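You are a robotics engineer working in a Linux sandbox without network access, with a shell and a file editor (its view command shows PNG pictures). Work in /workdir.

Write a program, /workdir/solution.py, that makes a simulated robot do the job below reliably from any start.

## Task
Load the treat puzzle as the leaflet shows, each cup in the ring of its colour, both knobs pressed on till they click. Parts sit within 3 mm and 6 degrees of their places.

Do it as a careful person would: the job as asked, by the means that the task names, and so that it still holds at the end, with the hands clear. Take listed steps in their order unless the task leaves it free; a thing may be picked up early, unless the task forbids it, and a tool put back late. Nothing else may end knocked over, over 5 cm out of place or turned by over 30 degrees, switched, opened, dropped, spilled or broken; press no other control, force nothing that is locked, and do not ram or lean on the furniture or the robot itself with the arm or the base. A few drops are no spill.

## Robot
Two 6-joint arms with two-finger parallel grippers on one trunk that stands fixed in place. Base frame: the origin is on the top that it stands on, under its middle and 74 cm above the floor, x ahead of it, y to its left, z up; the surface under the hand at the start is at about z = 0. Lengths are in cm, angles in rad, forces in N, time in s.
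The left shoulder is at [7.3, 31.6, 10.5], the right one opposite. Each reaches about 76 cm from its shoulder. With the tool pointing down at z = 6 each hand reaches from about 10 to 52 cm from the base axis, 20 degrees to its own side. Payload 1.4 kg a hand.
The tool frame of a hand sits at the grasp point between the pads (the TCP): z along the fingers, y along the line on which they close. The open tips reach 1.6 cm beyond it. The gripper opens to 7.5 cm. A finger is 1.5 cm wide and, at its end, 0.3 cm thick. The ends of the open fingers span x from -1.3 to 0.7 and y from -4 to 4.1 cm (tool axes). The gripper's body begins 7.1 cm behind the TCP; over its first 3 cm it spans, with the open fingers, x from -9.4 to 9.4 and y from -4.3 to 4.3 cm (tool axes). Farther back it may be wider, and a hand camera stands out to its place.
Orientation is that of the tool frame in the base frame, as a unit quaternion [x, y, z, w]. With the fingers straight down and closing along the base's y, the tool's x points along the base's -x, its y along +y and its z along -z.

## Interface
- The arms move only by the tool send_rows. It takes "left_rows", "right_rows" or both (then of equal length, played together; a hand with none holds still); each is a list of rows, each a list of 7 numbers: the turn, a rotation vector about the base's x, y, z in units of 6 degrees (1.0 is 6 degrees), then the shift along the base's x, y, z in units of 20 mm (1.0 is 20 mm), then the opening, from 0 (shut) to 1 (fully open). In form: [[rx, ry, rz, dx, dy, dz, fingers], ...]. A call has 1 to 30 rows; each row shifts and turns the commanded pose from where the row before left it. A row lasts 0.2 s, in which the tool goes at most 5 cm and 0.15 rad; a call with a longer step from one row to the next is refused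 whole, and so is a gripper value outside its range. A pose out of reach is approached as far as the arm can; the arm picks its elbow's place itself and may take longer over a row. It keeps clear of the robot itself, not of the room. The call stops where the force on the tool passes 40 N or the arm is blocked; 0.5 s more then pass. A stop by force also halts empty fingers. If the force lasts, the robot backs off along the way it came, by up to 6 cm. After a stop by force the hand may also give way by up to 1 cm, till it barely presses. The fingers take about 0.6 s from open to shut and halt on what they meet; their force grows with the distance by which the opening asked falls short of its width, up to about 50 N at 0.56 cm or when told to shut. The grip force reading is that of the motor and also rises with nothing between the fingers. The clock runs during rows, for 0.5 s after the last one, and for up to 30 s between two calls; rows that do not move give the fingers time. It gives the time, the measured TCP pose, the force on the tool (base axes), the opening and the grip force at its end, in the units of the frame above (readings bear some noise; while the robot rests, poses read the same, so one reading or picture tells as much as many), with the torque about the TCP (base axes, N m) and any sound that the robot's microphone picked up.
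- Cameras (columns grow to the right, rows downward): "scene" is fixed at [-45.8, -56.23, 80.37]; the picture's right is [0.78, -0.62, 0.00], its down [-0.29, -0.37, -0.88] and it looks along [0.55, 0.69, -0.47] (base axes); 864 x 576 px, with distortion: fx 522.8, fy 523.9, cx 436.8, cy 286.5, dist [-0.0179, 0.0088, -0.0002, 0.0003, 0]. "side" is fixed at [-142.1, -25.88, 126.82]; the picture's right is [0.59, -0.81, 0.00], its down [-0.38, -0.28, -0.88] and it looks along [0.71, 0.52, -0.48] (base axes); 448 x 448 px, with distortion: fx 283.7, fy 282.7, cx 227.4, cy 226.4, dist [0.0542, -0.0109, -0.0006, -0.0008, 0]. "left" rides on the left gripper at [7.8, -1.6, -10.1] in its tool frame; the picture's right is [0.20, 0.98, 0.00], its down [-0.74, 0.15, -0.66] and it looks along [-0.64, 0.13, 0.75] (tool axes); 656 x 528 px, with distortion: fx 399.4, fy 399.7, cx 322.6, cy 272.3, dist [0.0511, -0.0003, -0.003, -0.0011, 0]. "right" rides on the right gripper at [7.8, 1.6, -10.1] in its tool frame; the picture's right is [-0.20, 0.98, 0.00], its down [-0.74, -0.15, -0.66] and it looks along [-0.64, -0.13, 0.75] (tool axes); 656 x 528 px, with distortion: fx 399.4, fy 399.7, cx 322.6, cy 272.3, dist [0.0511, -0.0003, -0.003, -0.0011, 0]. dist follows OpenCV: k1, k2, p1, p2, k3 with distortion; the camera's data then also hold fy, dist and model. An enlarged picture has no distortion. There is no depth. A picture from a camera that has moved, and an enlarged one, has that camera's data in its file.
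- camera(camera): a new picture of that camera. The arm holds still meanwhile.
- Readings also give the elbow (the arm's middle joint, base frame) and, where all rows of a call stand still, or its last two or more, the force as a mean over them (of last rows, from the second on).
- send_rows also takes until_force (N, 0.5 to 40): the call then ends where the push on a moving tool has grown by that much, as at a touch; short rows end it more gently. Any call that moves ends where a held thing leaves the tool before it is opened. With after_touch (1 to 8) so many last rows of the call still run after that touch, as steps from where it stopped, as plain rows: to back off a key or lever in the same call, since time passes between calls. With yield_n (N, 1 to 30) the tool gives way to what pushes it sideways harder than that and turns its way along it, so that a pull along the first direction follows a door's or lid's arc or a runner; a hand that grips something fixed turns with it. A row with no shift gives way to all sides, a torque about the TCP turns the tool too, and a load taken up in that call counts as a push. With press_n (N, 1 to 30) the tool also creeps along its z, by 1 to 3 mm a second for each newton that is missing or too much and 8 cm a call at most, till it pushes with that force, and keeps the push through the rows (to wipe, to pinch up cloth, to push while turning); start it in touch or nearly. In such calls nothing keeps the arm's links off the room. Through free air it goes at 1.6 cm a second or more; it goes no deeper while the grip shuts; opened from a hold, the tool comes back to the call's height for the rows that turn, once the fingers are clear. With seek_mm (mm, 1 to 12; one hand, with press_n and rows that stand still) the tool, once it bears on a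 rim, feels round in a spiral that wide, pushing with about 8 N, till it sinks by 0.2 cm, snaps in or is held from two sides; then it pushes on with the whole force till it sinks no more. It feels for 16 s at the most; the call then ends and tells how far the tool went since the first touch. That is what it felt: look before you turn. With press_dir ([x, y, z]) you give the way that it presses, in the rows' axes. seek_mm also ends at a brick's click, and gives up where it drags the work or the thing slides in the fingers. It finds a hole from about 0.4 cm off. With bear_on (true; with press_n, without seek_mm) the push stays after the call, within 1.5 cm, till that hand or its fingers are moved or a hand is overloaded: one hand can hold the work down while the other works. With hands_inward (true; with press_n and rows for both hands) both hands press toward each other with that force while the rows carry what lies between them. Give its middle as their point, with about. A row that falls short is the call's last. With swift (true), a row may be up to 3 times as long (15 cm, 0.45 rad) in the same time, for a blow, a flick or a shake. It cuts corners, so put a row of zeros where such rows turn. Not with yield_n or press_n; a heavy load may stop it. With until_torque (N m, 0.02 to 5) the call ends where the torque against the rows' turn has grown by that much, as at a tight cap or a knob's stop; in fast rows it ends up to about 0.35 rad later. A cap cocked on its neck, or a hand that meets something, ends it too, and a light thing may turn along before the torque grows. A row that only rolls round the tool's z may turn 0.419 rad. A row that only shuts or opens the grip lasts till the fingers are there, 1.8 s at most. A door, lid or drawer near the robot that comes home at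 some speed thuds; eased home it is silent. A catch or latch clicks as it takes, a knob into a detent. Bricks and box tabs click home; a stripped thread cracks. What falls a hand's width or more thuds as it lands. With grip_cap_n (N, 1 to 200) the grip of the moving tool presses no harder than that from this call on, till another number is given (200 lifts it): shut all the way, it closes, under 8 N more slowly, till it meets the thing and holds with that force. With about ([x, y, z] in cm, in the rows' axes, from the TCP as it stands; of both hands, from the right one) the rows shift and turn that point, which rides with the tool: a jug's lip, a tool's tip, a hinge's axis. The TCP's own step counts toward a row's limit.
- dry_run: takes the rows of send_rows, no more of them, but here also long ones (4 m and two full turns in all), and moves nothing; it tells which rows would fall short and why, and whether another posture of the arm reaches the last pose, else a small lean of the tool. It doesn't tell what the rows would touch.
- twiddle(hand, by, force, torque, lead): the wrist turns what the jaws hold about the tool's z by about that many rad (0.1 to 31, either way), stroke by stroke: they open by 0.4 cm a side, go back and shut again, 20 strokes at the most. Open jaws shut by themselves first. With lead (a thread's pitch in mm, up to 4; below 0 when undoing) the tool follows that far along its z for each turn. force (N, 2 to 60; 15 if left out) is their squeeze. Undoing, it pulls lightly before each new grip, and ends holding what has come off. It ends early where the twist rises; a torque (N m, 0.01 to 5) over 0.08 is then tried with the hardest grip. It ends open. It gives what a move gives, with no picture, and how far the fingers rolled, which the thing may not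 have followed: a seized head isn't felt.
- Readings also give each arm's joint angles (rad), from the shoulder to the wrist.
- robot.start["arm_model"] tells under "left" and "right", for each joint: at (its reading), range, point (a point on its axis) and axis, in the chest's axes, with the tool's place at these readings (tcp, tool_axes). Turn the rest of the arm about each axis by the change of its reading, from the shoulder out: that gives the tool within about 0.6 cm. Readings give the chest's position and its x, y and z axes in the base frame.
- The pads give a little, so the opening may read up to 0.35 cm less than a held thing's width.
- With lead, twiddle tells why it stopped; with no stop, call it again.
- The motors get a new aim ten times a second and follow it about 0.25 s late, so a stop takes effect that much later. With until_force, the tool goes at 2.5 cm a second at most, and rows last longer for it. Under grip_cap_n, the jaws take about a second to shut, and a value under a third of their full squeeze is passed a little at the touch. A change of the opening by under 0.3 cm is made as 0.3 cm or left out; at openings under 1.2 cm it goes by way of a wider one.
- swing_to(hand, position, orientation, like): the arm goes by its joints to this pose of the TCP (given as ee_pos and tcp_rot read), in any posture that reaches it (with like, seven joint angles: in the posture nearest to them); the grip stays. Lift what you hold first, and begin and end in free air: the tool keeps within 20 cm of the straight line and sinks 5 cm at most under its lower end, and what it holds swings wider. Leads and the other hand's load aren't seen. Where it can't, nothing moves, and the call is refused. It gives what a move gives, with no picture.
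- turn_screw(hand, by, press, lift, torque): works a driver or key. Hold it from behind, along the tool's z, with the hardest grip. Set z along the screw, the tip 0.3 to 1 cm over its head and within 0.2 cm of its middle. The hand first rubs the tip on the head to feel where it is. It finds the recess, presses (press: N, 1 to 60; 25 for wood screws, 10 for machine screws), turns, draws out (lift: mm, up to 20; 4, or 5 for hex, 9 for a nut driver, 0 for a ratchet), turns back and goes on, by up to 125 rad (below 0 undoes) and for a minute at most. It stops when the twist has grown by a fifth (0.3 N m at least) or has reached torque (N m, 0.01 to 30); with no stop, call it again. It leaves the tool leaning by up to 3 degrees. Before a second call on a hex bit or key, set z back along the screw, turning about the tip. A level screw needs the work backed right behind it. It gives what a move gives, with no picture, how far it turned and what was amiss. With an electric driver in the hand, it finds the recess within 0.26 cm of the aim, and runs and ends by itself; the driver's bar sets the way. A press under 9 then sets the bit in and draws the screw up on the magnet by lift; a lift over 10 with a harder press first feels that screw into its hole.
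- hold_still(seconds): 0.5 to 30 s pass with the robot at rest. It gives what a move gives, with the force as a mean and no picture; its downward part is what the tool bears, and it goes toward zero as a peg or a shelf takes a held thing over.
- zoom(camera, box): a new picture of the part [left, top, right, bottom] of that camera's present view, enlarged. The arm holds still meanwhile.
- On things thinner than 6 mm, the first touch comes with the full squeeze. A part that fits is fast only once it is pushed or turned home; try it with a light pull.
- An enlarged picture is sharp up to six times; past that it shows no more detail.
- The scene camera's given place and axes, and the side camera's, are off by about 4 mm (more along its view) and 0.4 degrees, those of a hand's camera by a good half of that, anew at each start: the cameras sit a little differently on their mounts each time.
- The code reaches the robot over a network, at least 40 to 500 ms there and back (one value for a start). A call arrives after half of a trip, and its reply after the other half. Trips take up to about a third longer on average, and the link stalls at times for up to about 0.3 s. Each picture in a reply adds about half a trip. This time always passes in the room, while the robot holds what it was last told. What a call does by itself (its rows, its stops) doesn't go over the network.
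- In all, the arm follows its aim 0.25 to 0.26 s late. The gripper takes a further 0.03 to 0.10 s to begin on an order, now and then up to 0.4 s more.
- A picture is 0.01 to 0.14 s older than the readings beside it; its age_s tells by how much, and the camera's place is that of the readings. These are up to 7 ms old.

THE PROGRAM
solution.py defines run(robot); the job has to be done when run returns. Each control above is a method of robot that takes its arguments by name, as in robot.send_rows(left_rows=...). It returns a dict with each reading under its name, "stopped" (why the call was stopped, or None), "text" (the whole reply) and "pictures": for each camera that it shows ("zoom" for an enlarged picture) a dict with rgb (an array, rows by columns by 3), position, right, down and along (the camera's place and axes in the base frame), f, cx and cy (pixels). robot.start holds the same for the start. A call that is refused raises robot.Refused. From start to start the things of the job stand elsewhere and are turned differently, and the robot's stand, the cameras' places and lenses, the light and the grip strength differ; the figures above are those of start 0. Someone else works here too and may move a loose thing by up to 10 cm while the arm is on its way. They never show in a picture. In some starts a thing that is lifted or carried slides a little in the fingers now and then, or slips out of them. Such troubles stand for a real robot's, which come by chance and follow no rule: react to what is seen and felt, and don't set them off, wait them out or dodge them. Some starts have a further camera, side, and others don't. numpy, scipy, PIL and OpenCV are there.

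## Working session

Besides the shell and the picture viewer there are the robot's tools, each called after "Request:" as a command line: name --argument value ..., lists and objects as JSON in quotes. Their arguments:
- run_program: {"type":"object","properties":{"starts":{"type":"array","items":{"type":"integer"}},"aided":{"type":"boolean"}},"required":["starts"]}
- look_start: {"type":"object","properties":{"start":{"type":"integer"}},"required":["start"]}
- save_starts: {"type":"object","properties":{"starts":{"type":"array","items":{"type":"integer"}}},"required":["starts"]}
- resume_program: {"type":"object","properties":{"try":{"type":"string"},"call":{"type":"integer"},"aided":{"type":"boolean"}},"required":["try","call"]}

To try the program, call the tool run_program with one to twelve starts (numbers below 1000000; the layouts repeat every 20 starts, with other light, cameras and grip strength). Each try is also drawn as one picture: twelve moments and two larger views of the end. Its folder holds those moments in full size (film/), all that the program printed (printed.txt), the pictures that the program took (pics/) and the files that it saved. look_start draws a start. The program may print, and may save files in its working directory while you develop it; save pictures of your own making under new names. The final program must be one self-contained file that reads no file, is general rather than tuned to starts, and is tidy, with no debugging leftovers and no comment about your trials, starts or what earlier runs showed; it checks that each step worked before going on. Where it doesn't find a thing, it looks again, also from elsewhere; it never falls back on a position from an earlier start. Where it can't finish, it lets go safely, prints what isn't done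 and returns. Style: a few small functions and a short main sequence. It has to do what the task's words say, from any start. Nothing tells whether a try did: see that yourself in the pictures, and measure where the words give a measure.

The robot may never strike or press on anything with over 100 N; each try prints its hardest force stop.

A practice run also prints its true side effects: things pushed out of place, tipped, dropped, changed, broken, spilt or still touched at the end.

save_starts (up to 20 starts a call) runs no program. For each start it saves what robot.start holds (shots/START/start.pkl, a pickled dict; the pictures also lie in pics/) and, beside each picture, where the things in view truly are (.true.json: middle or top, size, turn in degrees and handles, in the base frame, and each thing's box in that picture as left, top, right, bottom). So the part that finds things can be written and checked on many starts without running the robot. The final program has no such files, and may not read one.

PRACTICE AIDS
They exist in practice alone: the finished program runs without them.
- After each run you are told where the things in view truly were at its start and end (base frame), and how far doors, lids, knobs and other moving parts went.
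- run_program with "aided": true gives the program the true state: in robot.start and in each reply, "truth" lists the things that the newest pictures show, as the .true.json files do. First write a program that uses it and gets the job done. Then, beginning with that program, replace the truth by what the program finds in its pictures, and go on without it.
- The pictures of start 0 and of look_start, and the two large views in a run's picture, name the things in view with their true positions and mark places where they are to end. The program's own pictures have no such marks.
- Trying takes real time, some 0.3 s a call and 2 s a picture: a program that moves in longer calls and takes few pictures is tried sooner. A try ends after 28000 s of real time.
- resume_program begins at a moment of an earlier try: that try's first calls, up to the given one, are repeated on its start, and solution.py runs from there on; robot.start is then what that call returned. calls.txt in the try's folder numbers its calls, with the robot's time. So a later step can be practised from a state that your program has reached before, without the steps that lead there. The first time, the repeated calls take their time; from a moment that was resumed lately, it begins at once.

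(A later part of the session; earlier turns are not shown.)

```bash
cd /workdir && wc -l src/*.py dev/*.py && cat src/a_head.py src/b_vision.py
```

```text
  170 src/a_head.py
  227 src/b_vision.py
   86 src/c_find.py
  154 src/d_arm.py
  107 src/e_table.py
   62 src/f_plan.py
   69 src/g_look.py
  171 src/h_steps.py
    6 dev/S.py
   29 dev/base0.py
   20 dev/c1.py
   12 dev/data.py
   15 dev/ds.py
    2 dev/ed.py
   28 dev/f1.py
   47 dev/f2.py
   31 dev/f3.py
   15 dev/f4.py
    6 dev/g1.py
   26 dev/g2.py
    9 dev/g3.py
   25 dev/g4.py
   10 dev/g5.py
   35 dev/hooks.py
   14 dev/j1.py
   10 dev/k1.py
   24 dev/kin0.py
   24 dev/lib0.py
   32 dev/lib1.py
  114 dev/mock.py
   17 dev/mont.py
   12 dev/t1.py
   17 dev/t2.py
   22 dev/t3.py
   13 dev/tab.py
   27 dev/util.py
   54 dev/vis0.py
   19 dev/x1.py
   34 dev/x2.py
 1795 total
"""Loads the treat puzzle: liver treats, mint treats, bone cover, cups, lock knobs.

The arms' readings are some millimetres and degrees off, so every grasp and every fit is steered
by the hand cameras: outline models of the parts are matched to the pictures, and a part and its
place are measured in the same picture. Lengths are in cm, angles in rad; poses are 4 x 4 matrices.
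"""
from contextlib import suppress
from copy import copy
from dataclasses import dataclass
from functools import cache
from itertools import islice, product

import cv2
import numpy as np
from numpy.linalg import inv, norm
from scipy.spatial.transform import Rotation

UP = np.array([0.0, 0.0, 1.0])
DEG = np.pi / 180

# ---------------------------------------------------------------- the puzzle

PLATE_HALF, PLATE_TOP, PLATE_BEVEL = (12.2, 10.0), 1.6, 0.12
RING_OUTER, RING_INNER, RING_HEIGHT = 2.9, 2.5, 0.7
RINGS = {"red": (-4.6, -6.6), "yellow": (4.6, -6.6), "blue": (-4.6, 6.6), "purple": (4.6, 6.6)}
WELLS = ((-4.4, 0.0), (0.0, 0.0), (4.4, 0.0))
POST_X, POST_RADIUS, POST_TOP = 8.8, 0.47, 5.7
BONE_TOP, BONE_SHAFT, BONE_HOLE = 2.6, 2.3, 0.58
BONE_QUARTER = ((10.42, 0.0), (11.1, 1.35), (11.08, 1.9), (10.65, 2.75), (10.35, 3.13), (9.9, 3.37),
                (8.0, 3.37), (7.6, 3.13), (6.7, BONE_SHAFT), (0.0, BONE_SHAFT))
TRAY_FLOOR = 0.8

# Turned parts, as (radius, height) from the foot up.
TREAT_PROFILE = ((1.17, 0.0), (1.3, 0.13), (1.3, 1.37), (1.17, 1.5))
CUP_PROFILE = ((2.34, 0.0), (2.34, 2.2), (1.89, 3.62))
KNOB_PROFILE = ((1.4, 0.0), (1.4, 1.6), (1.18, 2.13), (0.55, 2.5))

# Colours, as ranges of (lowest hue, highest hue, least saturation, most saturation).
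COLOURS = {
    "teal": [(150, 197, 0.2, 1)],
    "blue": [(203, 250, 0.17, 1)],
    "purple": [(254, 342, 0.2, 1)],
    "red": [(-17, 7, 0.35, 1), (7, 13, 0.66, 1)],
    "liver": [(7, 23.5, 0.33, 0.72)],
    "orange": [(15, 37, 0.63, 1)],
    "yellow": [(38, 58, 0.57, 1), (48, 58, 0.38, 1)],
    "mint": [(58, 135, 0.33, 1)],
}


@dataclass(frozen=True)
class Kind:
    name: str
    colour: str
    profile: tuple      # empty for the bone
    width: float        # between the pads
    height: float
    tips: float         # how high over its foot the fingertips take it
    squeeze: float      # N
    entry: float        # how high over its seat it meets its rim or post

    @property
    def opening(self):
        return self.width + 1.4


LIVER, MINT = (Kind(f"{colour} treat", colour, TREAT_PROFILE, 2.6, 1.5, 0.55, 5, 0.45)
               for colour in ("liver", "mint"))
CUPS = [Kind(f"{colour} cup", colour, CUP_PROFILE, 4.7, 3.8, 1.1, 10, RING_HEIGHT) for colour in RINGS]
KNOB = Kind("knob", "orange", KNOB_PROFILE, 2.8, 2.5, 0.55, 40, 1.5)
BONE = Kind("bone", "white", (), 2 * BONE_SHAFT, BONE_TOP, 0.9, 40, POST_TOP - PLATE_TOP)
KINDS = (LIVER, MINT, BONE, *CUPS, KNOB)

# The leaflet's steps in their order: each part with its seat in the base's frame.
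STEPS = ([(LIVER, (x, y, PLATE_TOP)) for x, y in WELLS]
         + [(MINT, (x, y, PLATE_TOP)) for x, y in RINGS.values()]
         + [(BONE, (0.0, 0.0, PLATE_TOP))]
         + [(cup, (*RINGS[cup.colour], PLATE_TOP)) for cup in CUPS]
         + [(KNOB, (x, 0.0, PLATE_TOP + BONE_TOP)) for x in (-POST_X, POST_X)])

# ---------------------------------------------------------------- the robot

FOOT = {"left": np.array([6.0, 30.0, 0.0]), "right": np.array([6.0, -30.0, 0.0])}
SHOULDER, UPPER_ARM, FOREARM, WRIST = (2.0, 0.0, 10.5), 26.4, 25.22, 7.4
HAND = np.array([4.4, 0.0, 16.63])      # from the wrist's middle to the TCP, tool axes
WRIST_MIDDLES, WRIST_LIMITS = np.array([0.24, 0, 0]), np.array([1.53, 1.53, 2.05])
FRICTION = np.array([4, 8, 8, 4, 4, 5]) / 1000      # how far an aim must lead to move a joint
OPEN, TIP = 7.5, 1.6
CARRY_HEIGHT, LOOKOUT_HEIGHT, WORK_FRONT = 10.3, 12.5, 37.0
# Corners of a finger in tool axes, with y counted from its pad: down the back, up the pad's far side.
FINGER = np.array([(0.75, 2.32, -5.0), (0.71, 0.74, -1.15), (0.65, 0.28, TIP), (0.65, 0.0, TIP),
                   (-0.62, 0.0, TIP), (-4.49, 0.17, -3.0)])


# ---------------------------------------------------------------- geometry

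def turn(vector):
    return cv2.Rodrigues(np.asarray(vector, float))[0]


def turn_vector(rotation):
    return Rotation.from_matrix(rotation).as_rotvec()


def turn_between(a, b):
    return turn_vector(b[:3, :3] @ a[:3, :3].T)


def pose(position=(0, 0, 0), rotation=np.eye(3)):
    result = np.eye(4)
    result[:3, :3], result[:3, 3] = rotation, position
    return result


def apply(frame, points):
    return np.asarray(points) @ frame[:3, :3].T + frame[:3, 3]


def shifted(frame, shift):
    return pose(shift) @ frame


def heading(vector):
    return np.arctan2(vector[1], vector[0])


def apart(a, b):
    return norm((a - b)[:2])


def swing(a, b):
    """The shortest turn, as a vector, that takes the unit vector a to b."""
    axis = np.cross(a, b)
    return axis * np.arctan2(norm(axis), a @ b) / (norm(axis) + 1e-12)


def hand_turn(bearing, tilt=0.0):
    """Fingers down and the camera facing the bearing; a tilt over 0 raises the camera."""
    return turn(bearing * UP) @ turn((0, np.pi + tilt, 0))


def tool_at(hand, joints):
    frame = pose(FOOT[hand])
    links = (SHOULDER, UPPER_ARM * UP, FOREARM * UP, WRIST * UP, (0, 0, 0), HAND)
    for axis, angle, link in zip(np.eye(3)[[2, 1, 1, 1, 0, 2]], joints, links):
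        frame = frame @ pose(rotation=turn(axis * angle)) @ pose(link)
    return frame


def joints_at(hand, tool):
    """The joint angles for a tool pose; out of reach, the elbow's comes out as 0."""
    wrist = apply(tool, -HAND) - FOOT[hand]
    plane = turn(heading(wrist) * UP)
    axes = plane.T @ tool[:3, :3]
    pitch = np.arctan2(axes[0, 2], axes[2, 2]) % (2 * np.pi)
    last = turn((0, -pitch, 0)) @ axes
    span = plane.T @ wrist - SHOULDER - WRIST * turn((0, pitch, 0))[:, 2]
    elbow = np.arccos(np.clip((span @ span - UPPER_ARM ** 2 - FOREARM ** 2) / (2 * UPPER_ARM * FOREARM), -1, 1))
    shoulder = (np.arctan2(span[0], span[2])
                - np.arctan2(FOREARM * np.sin(elbow), UPPER_ARM + FOREARM * np.cos(elbow)))
    return np.array([heading(wrist), shoulder, elbow, pitch - shoulder - elbow,
                     np.arctan2(-last[1, 2], last[2, 2]), np.arctan2(-last[0, 1], last[0, 0])])


def leeway(hand, tool):
    """How far the joint that is nearest to its limit is from it."""
    joints = joints_at(hand, tool)
    return min((joints[2] - 0.3) / 2, 2.8 - joints[2], *(WRIST_LIMITS - abs(joints[3:] - WRIST_MIDDLES)))


# ---------------------------------------------------------------- outline models
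# An outline is a function of the eye's place in the thing's own frame. It lists stretches of
# (colour, points, tangents) that run anticlockwise round that colour as the eye sees it.

def spokes(count, first=0.0, last=2 * np.pi):
    angles = first + (last - first) * (np.arange(count) + 0.5) / count
    return np.c_[np.cos(angles), np.sin(angles), np.zeros(count)]


def wall(colour, points, outward, low, high, eye):
    """An upright wall shows its foot where it faces the eye and its top edge elsewhere."""
    heights = np.where(((eye - points) * outward).sum(1) > 0, low, high)
    return colour, points + heights[:, None] * UP, np.cross(UP, outward)


def polyline(colour, corners, count):
    steps = np.diff(corners, axis=0)
    ends = np.cumsum(norm(steps, axis=1))
    along = (np.arange(count) + 0.5) / count * ends[-1]
    leg = np.searchsorted(ends, along)
    tangents = steps[leg] / norm(steps[leg], axis=1)[:, None]
    return colour, corners[leg + 1] - (ends[leg] - along)[:, None] * tangents, tangents


@cache
def mesh_of(kind):
    if kind is BONE:
        return np.array([(a * x, b * y, z) for x, y in BONE_QUARTER
                         for a in (-1, 1) for b in (-1, 1) for z in (0, BONE_TOP)])
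    return np.vstack([radius * spokes(40) + height * UP for radius, height in kind.profile])


def turned_outline(kind):
    mesh = mesh_of(kind)

    def outline(eye):
        rays = (mesh - eye) @ turn(swing(-UP, -eye / norm(eye)))
        hull = cv2.convexHull(np.float32(-100 * rays[:, :2] / rays[:, 2:]), returnPoints=False)[:, 0]
        return [polyline(kind.colour, mesh[np.r_[hull, hull[0]]], 72)]
    return outline


def base_outline(eye):
    stretches = []
    for colour, (x, y) in RINGS.items():
        for radius, side in ((RING_OUTER, 1), (RING_INNER, -1)):
            stretches.append(wall(colour, (x, y, 0) + radius * spokes(48), side * spokes(48),
                                  PLATE_TOP, PLATE_TOP + RING_HEIGHT, eye))
    half = np.r_[PLATE_HALF, 0]
    for out in spokes(4, -45 * DEG, 315 * DEG):
        edge = out * half + np.outer(np.linspace(-1, 1, 28), np.cross(UP, out) * (half - 2.7))
        if (eye - edge[0]) @ out < 0:
            edge = edge - 0.3 * PLATE_BEVEL * out
        stretches.append(wall("teal", edge, np.tile(out, (28, 1)), PLATE_BEVEL,
                              PLATE_TOP - 0.3 * PLATE_BEVEL, eye))
    for x in (-POST_X, POST_X):
        across = np.cross(UP, eye - (x, 0, 0))
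        across *= POST_RADIUS / norm(across)
        shank = np.array([(x, 0, POST_TOP - 1.3), (x, 0, POST_TOP - 0.5)])
        stretches += [polyline("teal", shank + across, 6), polyline("teal", shank[::-1] - across, 6)]
    return stretches


def bone_outline(_eye):
    """The edges of the bone's top face, and its two holes."""
    quarter = np.array([(x, y, BONE_TOP) for x, y in BONE_QUARTER])
    half = np.vstack([quarter, quarter[-2::-1] * (-1, 1, 1)])
    hole = BONE_HOLE * spokes(24) + BONE_TOP * UP
    return [stretch for end in (1, -1) for stretch in (
        polyline("white", half * (end, end, 1), 70),
        ("dark", hole + (end * POST_X, 0, 0), np.cross(UP, spokes(24))))]


def finger_corners(gap):
    finger = FINGER + (0, gap / 2, 0)
    return finger, finger[::-1] * (1, -1, 1)


def fingers_outline(_eye):
    return [stretch for corners in finger_corners(OPEN)
            for stretch in (polyline("dark", corners, 60), polyline("dark", corners[2:4], 3))]


# ---------------------------------------------------------------- seeing

@dataclass
class Match:
    pose: np.ndarray
    hits: int       # outline points that lie on an edge in the picture
    share: float    # their share of the points in view


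class View:
    """A hand camera's picture: undistorted, white-balanced and with the gripper masked."""

    def __init__(self, picture, tool, mount, gap=None):
        self.tool, self.camera = tool, tool @ mount
        self.lens = np.array([[picture["f"], 0, picture["cx"]],
                              [0, picture.get("fy", picture["f"]), picture["cy"]], [0, 0, 1]])
        layers = np.dstack([picture["rgb"], np.ones(picture["rgb"].shape[:2])]).astype(np.float32)
        layers = cv2.undistort(layers, self.lens, np.array(picture.get("dist", [0] * 5), float))
        self.clear = self._clear(layers[..., 3], gap)
        self.rgb = self._balanced(layers[..., :3] / 255)
        self.hsv = cv2.cvtColor(cv2.GaussianBlur(self.rgb, (0, 0), 0.9), cv2.COLOR_RGB2HSV)
        self.masks = {}

    def _clear(self, filled, gap):
        clear = np.uint8(filled > 0.99)
        if gap is not None:
            for corners, order in zip(finger_corners(gap), (1, -1)):
                pixels = self.project(apply(self.tool, corners))[::order]
                root = np.vstack([pixels[[0, 1, 4, 5]], pixels[0] + (order * 40, 60), pixels[5] + (0, 60)])
                for piece in (pixels[1:], root):
                    cv2.fillConvexPoly(clear, cv2.convexHull(np.int32(np.rint(piece))), 0)
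            clear[int(0.8 * len(clear)):] = 0
        return cv2.erode(clear, np.ones((9, 9)), borderValue=0).astype(np.float32)

    def _balanced(self, rgb):
        few = rgb[::3, ::3][self.clear[::3, ::3] > 0]
        pale = few[(few.min(1) > 0.79 * few.max(1)) & (few.max(1) > 0.4)]
        self.white = np.median(pale, axis=0) if len(pale) > 100 else np.full(3, 0.65)
        return np.float32(rgb * self.white.mean() / self.white)

    def correct(self, tool):
        """Takes a better pose of the hand, and gives the change."""
        change = tool @ inv(self.tool)
        self.tool, self.camera = tool, change @ self.camera
        return change

    def without(self, things):
        """The same view with what these things hide left out."""
        view = copy(self)
        view.clear = self.clear.copy()
        for thing in things:
            if apply(inv(self.camera), thing.points())[:, 2].min() > 1:
                hull = cv2.convexHull(np.int32(self.project(thing.points())))
                cv2.polylines(cv2.fillConvexPoly(view.clear, hull, 0), [hull], True, 0, 7)
        return view

    def shows(self, place):
        around = self.project(place + np.vstack([2 * spokes(8), [UP]]))
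        return norm(place - self.camera[:3, 3]) < 33 and self.sample(self.clear, around[None]).min() > 0.5

    def mask(self, colour):
        if colour not in self.masks:
            hue, saturation, value = cv2.split(self.hsv)
            if colour == "dark":
                mask = value < 0.72 * cv2.dilate(value, np.ones((25, 25)))
            elif colour == "white":
                mask = (saturation < 0.15) & (value > 0.5 * self.white.mean())
            else:
                mask = np.any([((hue - a) % 360 < b - a) & (saturation > low) & (saturation <= high)
                               for a, b, low, high in COLOURS[colour]], axis=0)
            self.masks[colour] = np.float32(mask)
        return self.masks[colour]

    def project(self, points):
        rays = apply(inv(self.camera), points) @ self.lens.T
        return rays[..., :2] / np.maximum(rays[..., 2:], 0.1)

    def ground(self, pixel, height):
        """Where the pixel's ray meets the level plane at that height."""
        ray = self.camera[:3, :3] @ inv(self.lens) @ (*pixel, 1)
        return self.camera[:3, 3] + ray * (height - self.camera[2, 3]) / min(ray[2], -0.05)

    @staticmethod
    def sample(image, pixels):
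        pixels = np.float32(np.clip(pixels, -100, 5000))
        return cv2.remap(image, pixels[..., 0], pixels[..., 1], cv2.INTER_LINEAR)

    def edges(self, colours, pixels, normals, reach):
        """How far along each normal its colour ends, whether it does, and whether that is in view."""
        steps = np.arange(-reach - 4.5, reach + 5)
        lines = pixels[:, None] + steps[:, None] * normals[:, None]
        inside = np.zeros(lines.shape[:2])
        for colour in set(colours):
            inside[colours == colour] = self.sample(self.mask(colour), lines[colours == colour])
        windows = np.lib.stride_tricks.sliding_window_view
        ending = windows(inside, 10, axis=1) @ np.array([1, 1, 1, 1, 0, 0, -1, -1, -1, -1]) / 4
        change = windows(self.sample(self.rgb, lines), 10, axis=1)[..., 3:7] @ (0.5, 0.5, -0.5, -0.5)
        score = norm(change, axis=2) * ending * (ending > 0.3) * self.sample(self.clear, lines)[:, 5:-4]
        offsets = np.arange(-reach, reach + 1.0)
        best = offsets[np.argmax(score / (1 + 2 * (offsets / reach) ** 2), axis=1)]
        for _ in range(2):
            fine = best[:, None] + np.arange(-2.75, 3, 0.5)
            shades = self.sample(self.rgb, pixels[:, None] + fine[..., None] * normals[:, None])
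            shades = shades - shades[:, -2:].mean(1, keepdims=True)
            full = shades[:, :2].mean(1, keepdims=True)
            best = best + np.clip((shades * full).sum(2) / ((full ** 2).sum(2) + 1e-6), 0, 1).sum(1) / 2 - 3
        return best, score.max(1) > 0.03, self.sample(self.clear, pixels[:, None])[:, 0] > 0.5

    def observe(self, outline, frame, reach):
        stretches = outline(apply(inv(frame), self.camera[:3, 3]))
        colours = np.concatenate([[colour] * len(points) for colour, points, _ in stretches])
        points, tangents = (np.vstack([stretch[k] for stretch in stretches]) for k in (1, 2))
        pixels = self.project(apply(frame, points))
        along = self.project(apply(frame, points + 0.01 * tangents)) - pixels
        normals = np.c_[-along[:, 1], along[:, 0]] / (norm(along, axis=1)[:, None] + 1e-9)
        return (points, pixels, normals, *self.edges(colours, pixels, normals, reach))

    def match(self, outline, guess, slack, reach=20):
        """Moves a guessed pose till the outline lies on the picture's edges.

        slack tells how far the guess may be off: three turns and three shifts in its own axes.
        """
        def moved(change):
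            return guess @ pose(change[3:] * slack[3:], turn(change[:3] * slack[:3]))

        change = np.zeros(6)
        for width in [w for w in (60, 45, 32, 32, 20, 20, 12, 8, 5, 3, 3) if w <= reach]:
            points, pixels, normals, offsets, found, _ = self.observe(outline, moved(change), width)
            goals = (pixels + offsets[:, None] * normals)[found]

            def misses(change):
                return ((self.project(apply(moved(change), points[found])) - goals) * normals[found]).sum(1)

            for _ in range(3):
                miss = misses(change)
                slopes = np.array([misses(change + 0.01 * axis) - miss for axis in np.eye(6)]) / 0.01
                weights = 1 / ((width / 3) ** 2 + 2 * miss ** 2)
                change -= np.linalg.solve(slopes * weights @ slopes.T + np.eye(6),
                                          slopes @ (weights * miss) + change)
        *_, offsets, found, in_view = self.observe(outline, moved(change), 3)
        hits = int(np.sum(found & in_view & (abs(offsets) < 1.5)))
        return Match(moved(change), hits, hits / max(in_view.sum(), 1))
```

```bash
cd /workdir && cat src/c_find.py src/d_arm.py
```

```text
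def slack(lean, spin, shift, rise):
    return np.array([lean * DEG, lean * DEG, spin * DEG, shift, shift, rise])


def outline_of(kind):
    return bone_outline if kind is BONE else turned_outline(kind)


def camera_mount(picture, tool):
    """The camera's pose on its hand, set right by where the open fingers show."""
    axes = Rotation.from_matrix(np.c_[picture["right"], picture["down"], picture["along"]]).as_matrix()
    given = inv(tool) @ pose(picture["position"], axes)
    fingers = View(picture, np.eye(4), given).match(fingers_outline, np.eye(4), slack(0.3, 0.3, 0.4, 0.4), 32)
    return inv(fingers.pose) @ given if fingers.share > 0.5 else given


def guess_base(view):
    """The pose at which the plate and its coloured rings best fit a top view of the picture."""
    def grid(count):
        return np.dstack([*np.mgrid[-count:count + 1, -count:count + 1] / 2, np.zeros((2 * count + 1,) * 2)])

    floor, patch = grid(70) + view.tool[:3, 3] * (1, 1, 0), grid(32)
    pixels = view.project(floor + PLATE_TOP * UP)
    clear = view.sample(view.clear, pixels)
    tops = {colour: view.sample(view.mask(colour), pixels) * clear for colour in ("teal", *RINGS)}
    band = np.float32(abs(norm(patch, axis=2) - RING_OUTER) < 0.9)
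    rings = {colour: cv2.filter2D(tops[colour], -1, band) for colour in RINGS}
    peaks = []
    for rotation in [turn(yaw * DEG * UP) for yaw in range(0, 360, 6)]:
        beyond = (abs(patch @ rotation)[..., :2] - PLATE_HALF).max(2)
        score = cv2.filter2D(tops["teal"] - 0.3 * clear, -1, np.float32(beyond < 0))
        for colour, centre in RINGS.items():
            score += 5 * np.roll(rings[colour], np.rint(-2 * rotation[:2, :2] @ centre).astype(int), (0, 1))
        peaks.append((score.max(), pose(floor.reshape(-1, 3)[score.argmax()], rotation)))
    return max(peaks, key=lambda peak: peak[0])[1]


def blobs(view, colour, radius, height):
    """Where patches of a colour lie that are about as thick as a ball of that radius."""
    mask = cv2.morphologyEx(np.uint8(view.mask(colour) * view.clear), cv2.MORPH_CLOSE, np.ones((5, 5)))
    depth = cv2.GaussianBlur(cv2.distanceTransform(mask, cv2.DIST_L2, 5), (0, 0), 1.5)
    rows, columns = np.nonzero((depth > 2) & (depth == cv2.dilate(depth, np.ones((15, 15)))))
    places = []
    for thickness, *pixel in sorted(zip(depth[rows, columns], columns, rows), reverse=True):
        place = view.ground(pixel, height)
        size = thickness * apply(inv(view.camera), place)[2] / view.lens[0, 0] / radius
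        if 0.4 < size < 1.6 and all(norm(place - other) > 2 * radius for other in places):
            places.append(place)
    return places


def find_turned(view, kind):
    """Treats, cups or knobs: upright, else leaning, upside down or on their side."""
    outline, found = outline_of(kind), []
    for middle in blobs(view, kind.colour, (kind.width + kind.height) / 4, TRAY_FLOOR + kind.height / 2):
        def attempt(lean, leeway):
            guess = pose(middle, turn(lean)) @ pose(-kind.height / 2 * UP)
            return view.match(outline, guess, slack(leeway, 0, 1, 1), 32)

        best = attempt((0, 0, 0), 1)
        if best.share < 0.8 and best.hits > 12:
            leans = [(0, 0, 0), (np.pi, 0, 0), *np.pi / 2 * spokes(8)]
            other = max((attempt(lean, 12) for lean in leans), key=lambda match: match.hits)
            if other.share > max(0.8, best.share + 0.15):
                best = other
        if best.share > 0.65 and best.hits > 36:
            found.append(best)
    return found


def find_bone(view):
    """Looks for a hole, then for the way in which the bone runs from it."""
    found = []
    for hole in blobs(view, "dark", BONE_HOLE, TRAY_FLOOR + BONE_TOP):
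        if view.sample(view.mask("white") * (1 - view.mask("dark")),
                       view.project(hole + 1.15 * spokes(16))[None]).mean() > 0.9:
            guesses = [pose(hole, turn(yaw * DEG * UP)) @ pose((POST_X, 0, -BONE_TOP)) for yaw in range(0, 360, 8)]
            guesses.sort(key=lambda guess: -view.observe(bone_outline, guess, 12)[4].sum())
            found += [view.match(bone_outline, guess, slack(2, 5, 1, 1)) for guess in guesses[:2]]
    return sorted((m for m in found if m.share > 0.5 and m.hits > 50), key=lambda m: m.hits)[-1:]


def find(view, kind):
    return find_bone(view) if kind is BONE else find_turned(view, kind)


# ---------------------------------------------------------------- an arm

class Setback(Exception):
    """A step did not work; it may be tried again."""


def lifted(tool):
    return shifted(tool, max(CARRY_HEIGHT - tool[2, 3], 0) * UP)


class Arm:
    """Moves one arm. Poses are true ones: the readings' lean and sag are taken out."""

    def __init__(self, robot, hand):
        self.robot, self.hand = robot, hand
        self.error, self.sightings = np.zeros(3), 0     # lean along and across the arm, and sag
        self.lags = np.array([-FRICTION, FRICTION])     # how far each joint trails its aim, either way
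        self.play = np.zeros(6)                         # where each aim stands between these lags
        self.opening, self.held, self.clicked = OPEN, None, False
        self.read(robot.start)
        self.aim = self.reading
        self.mount = camera_mount(robot.start["pictures"][hand], self.reading)

    def read(self, reply):
        rotation = Rotation.from_quat(reply[f"{self.hand}_tcp_rot"]).as_matrix()
        self.reading = pose(reply[f"{self.hand}_ee_pos"], rotation)
        self.gap, self.posture = reply[f"{self.hand}_finger_gap"], reply[f"{self.hand}_joint angles"]
        self.force = np.array(reply[f"{self.hand}_wrist_force"])
        self.clicked |= "click" in reply["text"]

    def corrected(self, frame, sign=1):
        lean = turn(heading(frame[:3, 3] - FOOT[self.hand]) * UP) @ (*self.error[:2], 0)
        return pose(frame[:3, 3] + sign * self.error[2] * UP, turn(sign * lean) @ frame[:3, :3])

    @property
    def tool(self):
        return self.corrected(self.reading)

    def learn_level(self, base):
        """The base lies level on the table, so the way it seems to lie shows the readings' error."""
        place = self.tool[:3, 3]
        lean = turn(-heading(place - FOOT[self.hand]) * UP) @ swing(base[:3, 2], UP)
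        self.sightings += 1
        self.error += np.r_[lean[:2], apply(inv(base), place)[2] - place[2]] / min(self.sightings, 4)

    def look(self):
        picture = self.robot.camera(camera=self.hand)["pictures"][self.hand]
        keep(self)  #DEV
        return View(picture, self.tool, self.mount, self.gap)

    def rows(self, aims):
        rows = [[*turn_between(a, b) / (6 * DEG), *(b - a)[:3, 3] / 2, self.opening / OPEN]
                for a, b in zip([self.aim, *aims], aims)]
        return {f"{self.hand}_rows": np.array(rows).tolist()}

    def send(self, aims, **options):
        limit = (self.lags[1] - self.lags[0]) / 2
        for change in np.diff([joints_at(self.hand, aim) for aim in (self.aim, *aims)], axis=0):
            self.play = np.clip(self.play + change, -limit, limit)
        for first in range(0, len(aims), 30):
            batch = aims[first:first + 30]
            reply = self.robot.send_rows(**self.rows(batch), **options)
            self.read(reply)
            self.aim = batch[-1]
            if reply["stopped"]:
                raise Setback(reply["stopped"])

    def regain_aim(self):
        """Rows are relative; after a stop only a swing to where the arm is makes its aim known again."""
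        self.aim = self.reading
        with suppress(self.robot.Refused):
            self.read(self.robot.swing_to(
                hand=self.hand, position=self.aim[:3, 3].tolist(), like=list(self.posture),
                orientation=Rotation.from_matrix(self.aim[:3, :3]).as_quat().tolist()))

    def path(self, stops, pace):
        """Aims along lines that bend round the arm's foot, the hand turning the way its wrist allows."""
        aims, foot = [self.aim], FOOT[self.hand][:2]
        for stop in stops:
            a, b = aims[-1], self.corrected(stop, -1)
            change = joints_at(self.hand, b) - joints_at(self.hand, a)
            spin = change[0] - change[5]
            rest = turn_vector(a[:3, :3].T @ turn(-spin * UP) @ b[:3, :3])
            radius = min(norm(a[:2, 3] - foot), norm(b[:2, 3] - foot), 28)
            count = int(max(norm((b - a)[:3, 3]) / 2.5, (abs(spin) + norm(rest)) / 0.14) / pace) + 1
            for k in np.arange(1, count + 1) / count:
                place = a[:3, 3] + k * (b - a)[:3, 3]
                place[:2] = foot + (place[:2] - foot) * max(1, radius / norm(place[:2] - foot))
                aims.append(pose(place, turn(k * spin * UP) @ a[:3, :3] @ turn(k * rest)))
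        return aims[1:]

    def can_pass(self, *stops):
        aims = self.path((lifted(self.tool), *stops), 5)[-30:]
        return "fall short" not in self.robot.dry_run(**self.rows(aims))["text"]

    def move(self, *stops, pace=1.0):
        self.send(self.path(stops, pace))
        if norm((self.aim - self.reading)[:3, 3]) > 2.5:
            raise Setback("the arm fell short")

    def travel(self, goal):
        self.move(lifted(self.tool), lifted(self.tool), lifted(goal))

    def nudge(self, shift, twist):
        """Makes a small move, with the aim going further by what the joints' friction takes."""
        now, aim = joints_at(self.hand, self.reading), joints_at(self.hand, self.aim)
        limit, lead = (self.lags[1] - self.lags[0]) / 2, shift

        def led(share):
            return pose(self.aim[:3, 3] + share * lead, turn(share * twist) @ self.aim[:3, :3])

        for _ in range(30):
            push = self.play + joints_at(self.hand, led(1)) - aim
            miss = shift - (tool_at(self.hand, now + push - np.clip(push, -limit, limit)) - self.reading)[:3, 3]
            if norm(miss * (1, 1, 0.3)) < 0.015:
                break
            lead = lead + 0.7 * miss
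        count = 2 + int(norm(lead) / 0.3 + norm(twist) / 0.04)
        self.send([led(np.sin(np.pi / 2 * k / count)) for k in range(1, count + 1)])
        then = joints_at(self.hand, self.reading)
        lags = np.clip(joints_at(self.hand, self.aim) - then, -3 * FRICTION, 3 * FRICTION)
        self.lags += 0.1 * (lags - self.lags) * (np.outer((-1, 1), then - now) > 0.003)

    def settle(self, goal, within=0.07, tries=5):
        """Brings the fingertips to a nearby pose as exactly as asked."""
        goal = self.corrected(goal, -1)
        for _ in range(tries):
            twist = turn_between(self.reading, goal)
            twist *= norm(twist) > 0.015
            shift = apply(goal, TIP * UP) - self.reading[:3, 3] - TIP * turn(twist) @ self.reading[:3, 2]
            if norm(shift * (1, 1, 0.4)) < within and not twist.any():
                return
            self.nudge(shift * (0.8 if norm(shift) < 0.2 else 1), twist)

    def lower(self, goal, step=0.3):
        """Goes straight down to the goal in short steps, or till something bears the hand."""
        free, stalls = self.aim, 0
        while (height := (self.tool - goal)[2, 3]) > 0.08:
            self.settle(shifted(goal, max(height - step, 0) * UP), within=0, tries=1)
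            say("   lower", 10 * (self.tool - goal)[:3, 3], self.force)  #DEV
            if height - (self.tool - goal)[2, 3] > 0.3 * min(step, height):
                free, stalls = self.aim, 0
            elif (stalls := stalls + 1) == 3:
                return self.send([free] * 2)

    def open(self, opening):
        self.opening, self.held = min(opening, OPEN), None
        self.send([self.aim] * 2)

    def shut(self, squeeze):
        self.opening = 0.0
        self.send([self.aim] * 3, grip_cap_n=squeeze)
```

```bash
cd /workdir && cat src/e_table.py src/f_plan.py src/g_look.py
```

```text
# ---------------------------------------------------------------- what lies where

@dataclass(eq=False)
class Thing:
    kind: Kind
    pose: np.ndarray

    @property
    def middle(self):
        return apply(self.pose, self.kind.height / 2 * UP)

    def points(self):
        return apply(self.pose, mesh_of(self.kind))

    def pillars(self):
        """Upright cylinders (x, y, radius, top) that together cover it."""
        discs = [(0, 0, self.kind.width / 2)]
        if self.kind is BONE:
            discs = ([(x, 0, BONE_SHAFT) for x in range(-8, 9, 2)]
                     + [(x, y, 1.8) for x in (-9.3, 9.3) for y in (-1.6, 1.6)])
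        top = self.points()[:, 2].max()
        return [(*apply(self.pose, (x, y, self.kind.height / 2))[:2], radius, top) for x, y, radius in discs]


class Table:
    """What the cameras have shown so far."""

    def __init__(self):
        self.base, self.done = None, 0      # the base's pose, and how many steps are done
        self.middle = np.array([27.0, 12.0, 0.0])
        self.loose, self.vacated = [], []   # parts still to fit, and level spots where parts stood
        self.unseen = []                    # the places that the present round of searching has left

    def fitted(self, base):
        return [Thing(kind, base @ pose(seat)) for kind, seat in STEPS[:self.done]]

    def of_kind(self, kind):
        return [thing for thing in self.loose if thing.kind is kind]

    def grid(self, step):
        """Places all over the work area, apart from those where the robot stands."""
        places = [np.array([x, y, 2.0]) for x in np.arange(50, 0, -step)
                  for y in self.middle[1] + step * np.arange(-(42 // step), 42 // step + 1)]
        return [place for place in places if all(apart(place, foot) > 7 for foot in (*FOOT.values(), 0))]

    def lost(self, place):
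        self.unseen = []

    def on_base(self, place, margin=0.0):
        return self.base is not None and (abs(apply(inv(self.base), place)[:2]) - PLATE_HALF).max() < margin

    def match_base(self, view, guess, slack, reach):
        return view.without(self.fitted(guess)).match(base_outline, guess, slack, reach)

    def note_base(self, arm, view):
        """The base's pose as this picture shows it, or None."""
        if np.sum(view.mask("teal") * view.clear) < 3000:
            return None
        guesses = [(guess_base(view), 110)] + [(self.base, 70)] * (self.base is not None)
        matches = [(self.match_base(view, guess, slack(3, 3, 1, 1), 45), least) for guess, least in guesses]
        say("   base", [(m.hits, round(float(m.share), 2)) for m, _ in matches])  #DEV
        matches = [match for match, least in matches if match.hits > least and match.share > 0.55]
        if not matches:
            return None
        best = max(matches, key=lambda match: match.hits)
        if best.hits > 180 or (best.hits > 110 and not arm.sightings):
            arm.learn_level(best.pose)
        base = view.correct(arm.tool) @ best.pose
        self.base = pose((*base[:2, 3], 0), turn(heading(base[:, 0]) * UP))
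        if not self.done:
            self.middle = self.base[:3, 3]
        return base

    def note(self, arm, view):
        """Takes in all that a picture shows, and gives the base's pose in it."""
        base, seen = self.note_base(arm, view), []
        fitted = self.fitted(base) if base is not None else []
        matches = [(match, kind) for kind in KINDS for match in find(view, kind)]
        for match, kind in sorted(matches, key=lambda pair: -pair[0].share):
            thing = Thing(kind, match.pose)
            if (-1.5 < thing.middle[2] < 7.5 and norm(thing.middle - view.camera[:3, 3]) < 40
                    and not (base is None and self.on_base(thing.middle, 1))
                    and all(norm(thing.middle - other.middle) > 1.2 for other in seen)
                    and all(apart(thing.middle, other.middle) > 2 for other in fitted if other.kind is kind)):
                seen.append(thing)

        def outdated(old):
            return (any(new.kind is old.kind and (old.kind in (BONE, *CUPS) or apart(new.middle, old.middle) < 2.5)
                        for new in seen)
                    or old.kind is not BONE and view.shows(old.middle))

        self.loose = [old for old in self.loose if not outdated(old)] + seen
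        self.unseen = [place for place in self.unseen if not view.shows(place)]
        say("   seen", arm.hand, " ".join(f"{t.kind.name[:4]}{t.pose[:3, 3].round(1)}" + (f"L{t.pose[2, 2]:.2f}" * int(t.pose[2, 2] < .99)) for t in seen))  #DEV
        return base

    def pillars(self, but=None):
        """All that the hand could run into, as upright cylinders (x, y, radius, top)."""
        rim = np.array([(1, 1, 0), (-1, 1, 0), (-1, -1, 0), (1, -1, 0), (1, 1, 0)]) * (np.r_[PLATE_HALF, 0] - 2)
        discs = [(place, 2, PLATE_TOP) for place in polyline("", rim, 40)[1]]
        discs += [((x, 0, 0), POST_RADIUS, POST_TOP) for x in (-POST_X, POST_X)]
        discs += [((x, y, 0), RING_OUTER, PLATE_TOP + RING_HEIGHT) for x, y in RINGS.values()]
        return np.array([(*apply(self.base, place)[:2], radius, top) for place, radius, top in discs]
                        + [pillar for thing in self.loose + self.fitted(self.base) if thing is not but
                           for pillar in thing.pillars()])


# ---------------------------------------------------------------- choosing a grip

@cache
def gripper_points(opening):
    """Points all over the fingers and the underside of the gripper's body, in tool axes."""
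    points = [(x, y, -7.1) for x in np.linspace(-9.4, 9.4, 15) for y in np.linspace(-4.3, 4.3, 7)]
    for z in np.linspace(-6, TIP, 12):
        edge, thickness = -0.62 - 0.88 * (TIP - z), np.interp(z, FINGER[:3, 2], FINGER[:3, 1])
        points += [(edge + k * (0.7 - edge), side * (opening / 2 + k * thickness), z)
                   for k in np.linspace(0, 1, 6) for side in (-1, 1)]
    return np.array(points)


def clearance(points, pillars):
    aside = norm(points[:, None, :2] - pillars[:, :2], axis=2) - pillars[:, 2]
    return np.maximum(aside, 2 * (points[:, None, 2] - pillars[:, 3])).min()


def awkwardness(hand, tool, kind, pillars):
    """How near a pose comes to the joints' limits, to other things and to unknown ground beyond them."""
    room = min(leeway(hand, tool), leeway(hand, shifted(lifted(tool), UP)))
    points = apply(tool, gripper_points(kind.opening))
    if room < 0.04 or points[:, 2].min() < -1.5:
        return np.inf
    beyond = (points[:, 0] - 0.6 * points[:, 2]).max() - max(pillars[:, 0].max(), tool[0, 3], WORK_FRONT)
    return (10 * max(1.2 - clearance(points, pillars), 0) ** 2 + 4 * max(0.25 - room, 0)
            + 0.3 * max(beyond - 1, 0) + 0.15 * abs(joints_at(hand, tool)[5]))


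def grips(kind):
    """The ways to hold a part, as (cost, the tool's pose in the part's frame)."""
    for tilt in np.array([0, -8, -16, -24, 8, 16]) * DEG:
        for offset in (-2, 0, -4.5) if kind is BONE else (0,):
            pads = (offset, 0, kind.tips + 0.45 + 0.55 * abs(tilt))
            yield 8 * tilt ** 2, pose(pads, hand_turn(0, tilt)) @ pose((0.45 - TIP) * UP)


def stances(hand, kind, grip, frame, pillars, facing=None):
    """The tool's poses for that grip on a part at that frame, as (cost, pose), the best first."""
    options, pillars = [], pillars[norm(pillars[:, :2] - frame[:2, 3], axis=1) > 1]
    for spin in range(0, 360, 180 if kind is BONE else 15):
        tool = frame @ pose(rotation=turn(spin * DEG * UP)) @ grip
        cost = awkwardness(hand, tool, kind, pillars)
        if facing is not None:
            cost += 0.04 * (facing - frame[:3, 3]) @ tool[:3, 0]
        if cost < np.inf:
            options.append((cost, tool))
    return sorted(options, key=lambda option: option[0])


def carries(table, hands, thing, goal):
    """The ways to take a thing to a goal, as (cost, hand, grip, stances there, stances at the goal)."""
    options, pillars = [], table.pillars(but=thing)
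    for hand in hands:
        for cost, grip in grips(thing.kind):
            takes = stances(hand, thing.kind, grip, thing.pose, pillars)
            puts = takes and stances(hand, thing.kind, grip, goal, pillars, table.base[:3, 3])
            if puts:
                options.append((cost + takes[0][0] + puts[0][0], hand, grip, takes, puts))
    return sorted(options, key=lambda option: option[0])


# ---------------------------------------------------------------- looking round

class Stuck(Exception):
    """The job cannot be finished."""


class Bench:
    """Both arms and what they know of the table."""

    def __init__(self, robot):
        self.arms, self.table = {hand: Arm(robot, hand) for hand in FOOT}, Table()
        for arm in self.arms.values():
            arm.regain_aim()

    def rest(self, hand):
        arm, bearing = self.arms[hand], np.sign(FOOT[hand][1]) * 35 * DEG
        tool = pose(FOOT[hand] + turn(bearing * UP) @ (22, 0, LOOKOUT_HEIGHT), hand_turn(bearing))
        if norm((tool - arm.tool)[:3, 3]) > 3:
            arm.travel(tool)

    def use(self, hand):
        """Gives an arm, with the other one out of its way."""
        self.rest("left" if hand == "right" else "right")
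        return self.arms[hand]


def lookouts(table, hand, place, aside):
    """Poses over the work area from which a hand's camera sees a place."""
    for distance, angle, tilt in product((4, 12, 20), (0, 0.6, -0.6, 1.2, -1.2), (0, -15 * DEG)):
        bearing = heading(place - FOOT[hand]) + aside + angle
        spot = (*place[:2], LOOKOUT_HEIGHT) - turn(bearing * UP) @ (distance, 0, 0)
        tool = pose(spot, hand_turn(bearing, tilt))
        if (13 < spot[0] < WORK_FRONT and abs(spot - table.middle)[1] < 36 and apart(spot, FOOT[hand]) > 17
                and (distance > 4 or not tilt) and leeway(hand, tool) > 0.06):
            yield tool


def look_at(bench, place, aside=0.0, hands=tuple(FOOT)):
    for hand in sorted(hands, key=lambda hand: apart(place, FOOT[hand])):
        for tool in islice(lookouts(bench.table, hand, place, aside), 5):
            arm = bench.use(hand)
            if arm.can_pass(tool):
                arm.travel(tool)
                say("LOOK", hand, place[:2], tool[:2, 3])  #DEV
                return bench.table.note(arm, arm.look())


def search(bench, name, found, near):
    """Looks over the table from near to far, and again from other sides, till found() holds."""
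    table, asides = bench.table, [0.0, 0.0, 0.5, -0.5]
    while not found():
        if not table.unseen:
            table.unseen, asides = table.grid(6), asides[1:]
            if not asides:
                raise Stuck(f"no {name} found")
        place = table.unseen.pop(np.argmin([apart(place, near) for place in table.unseen]))
        look_at(bench, place, asides[0])


def find_base(bench):
    """Finds the base, and shows it to each hand so that both know which way is level."""
    table = bench.table
    table.base, table.unseen = None, table.grid(13)
    search(bench, "base", lambda: table.base is not None, table.middle)
    for hand, aside in product(FOOT, (0, 0.4, -0.4)):
        if not bench.arms[hand].sightings:
            look_at(bench, table.base[:3, 3], aside, [hand])
```

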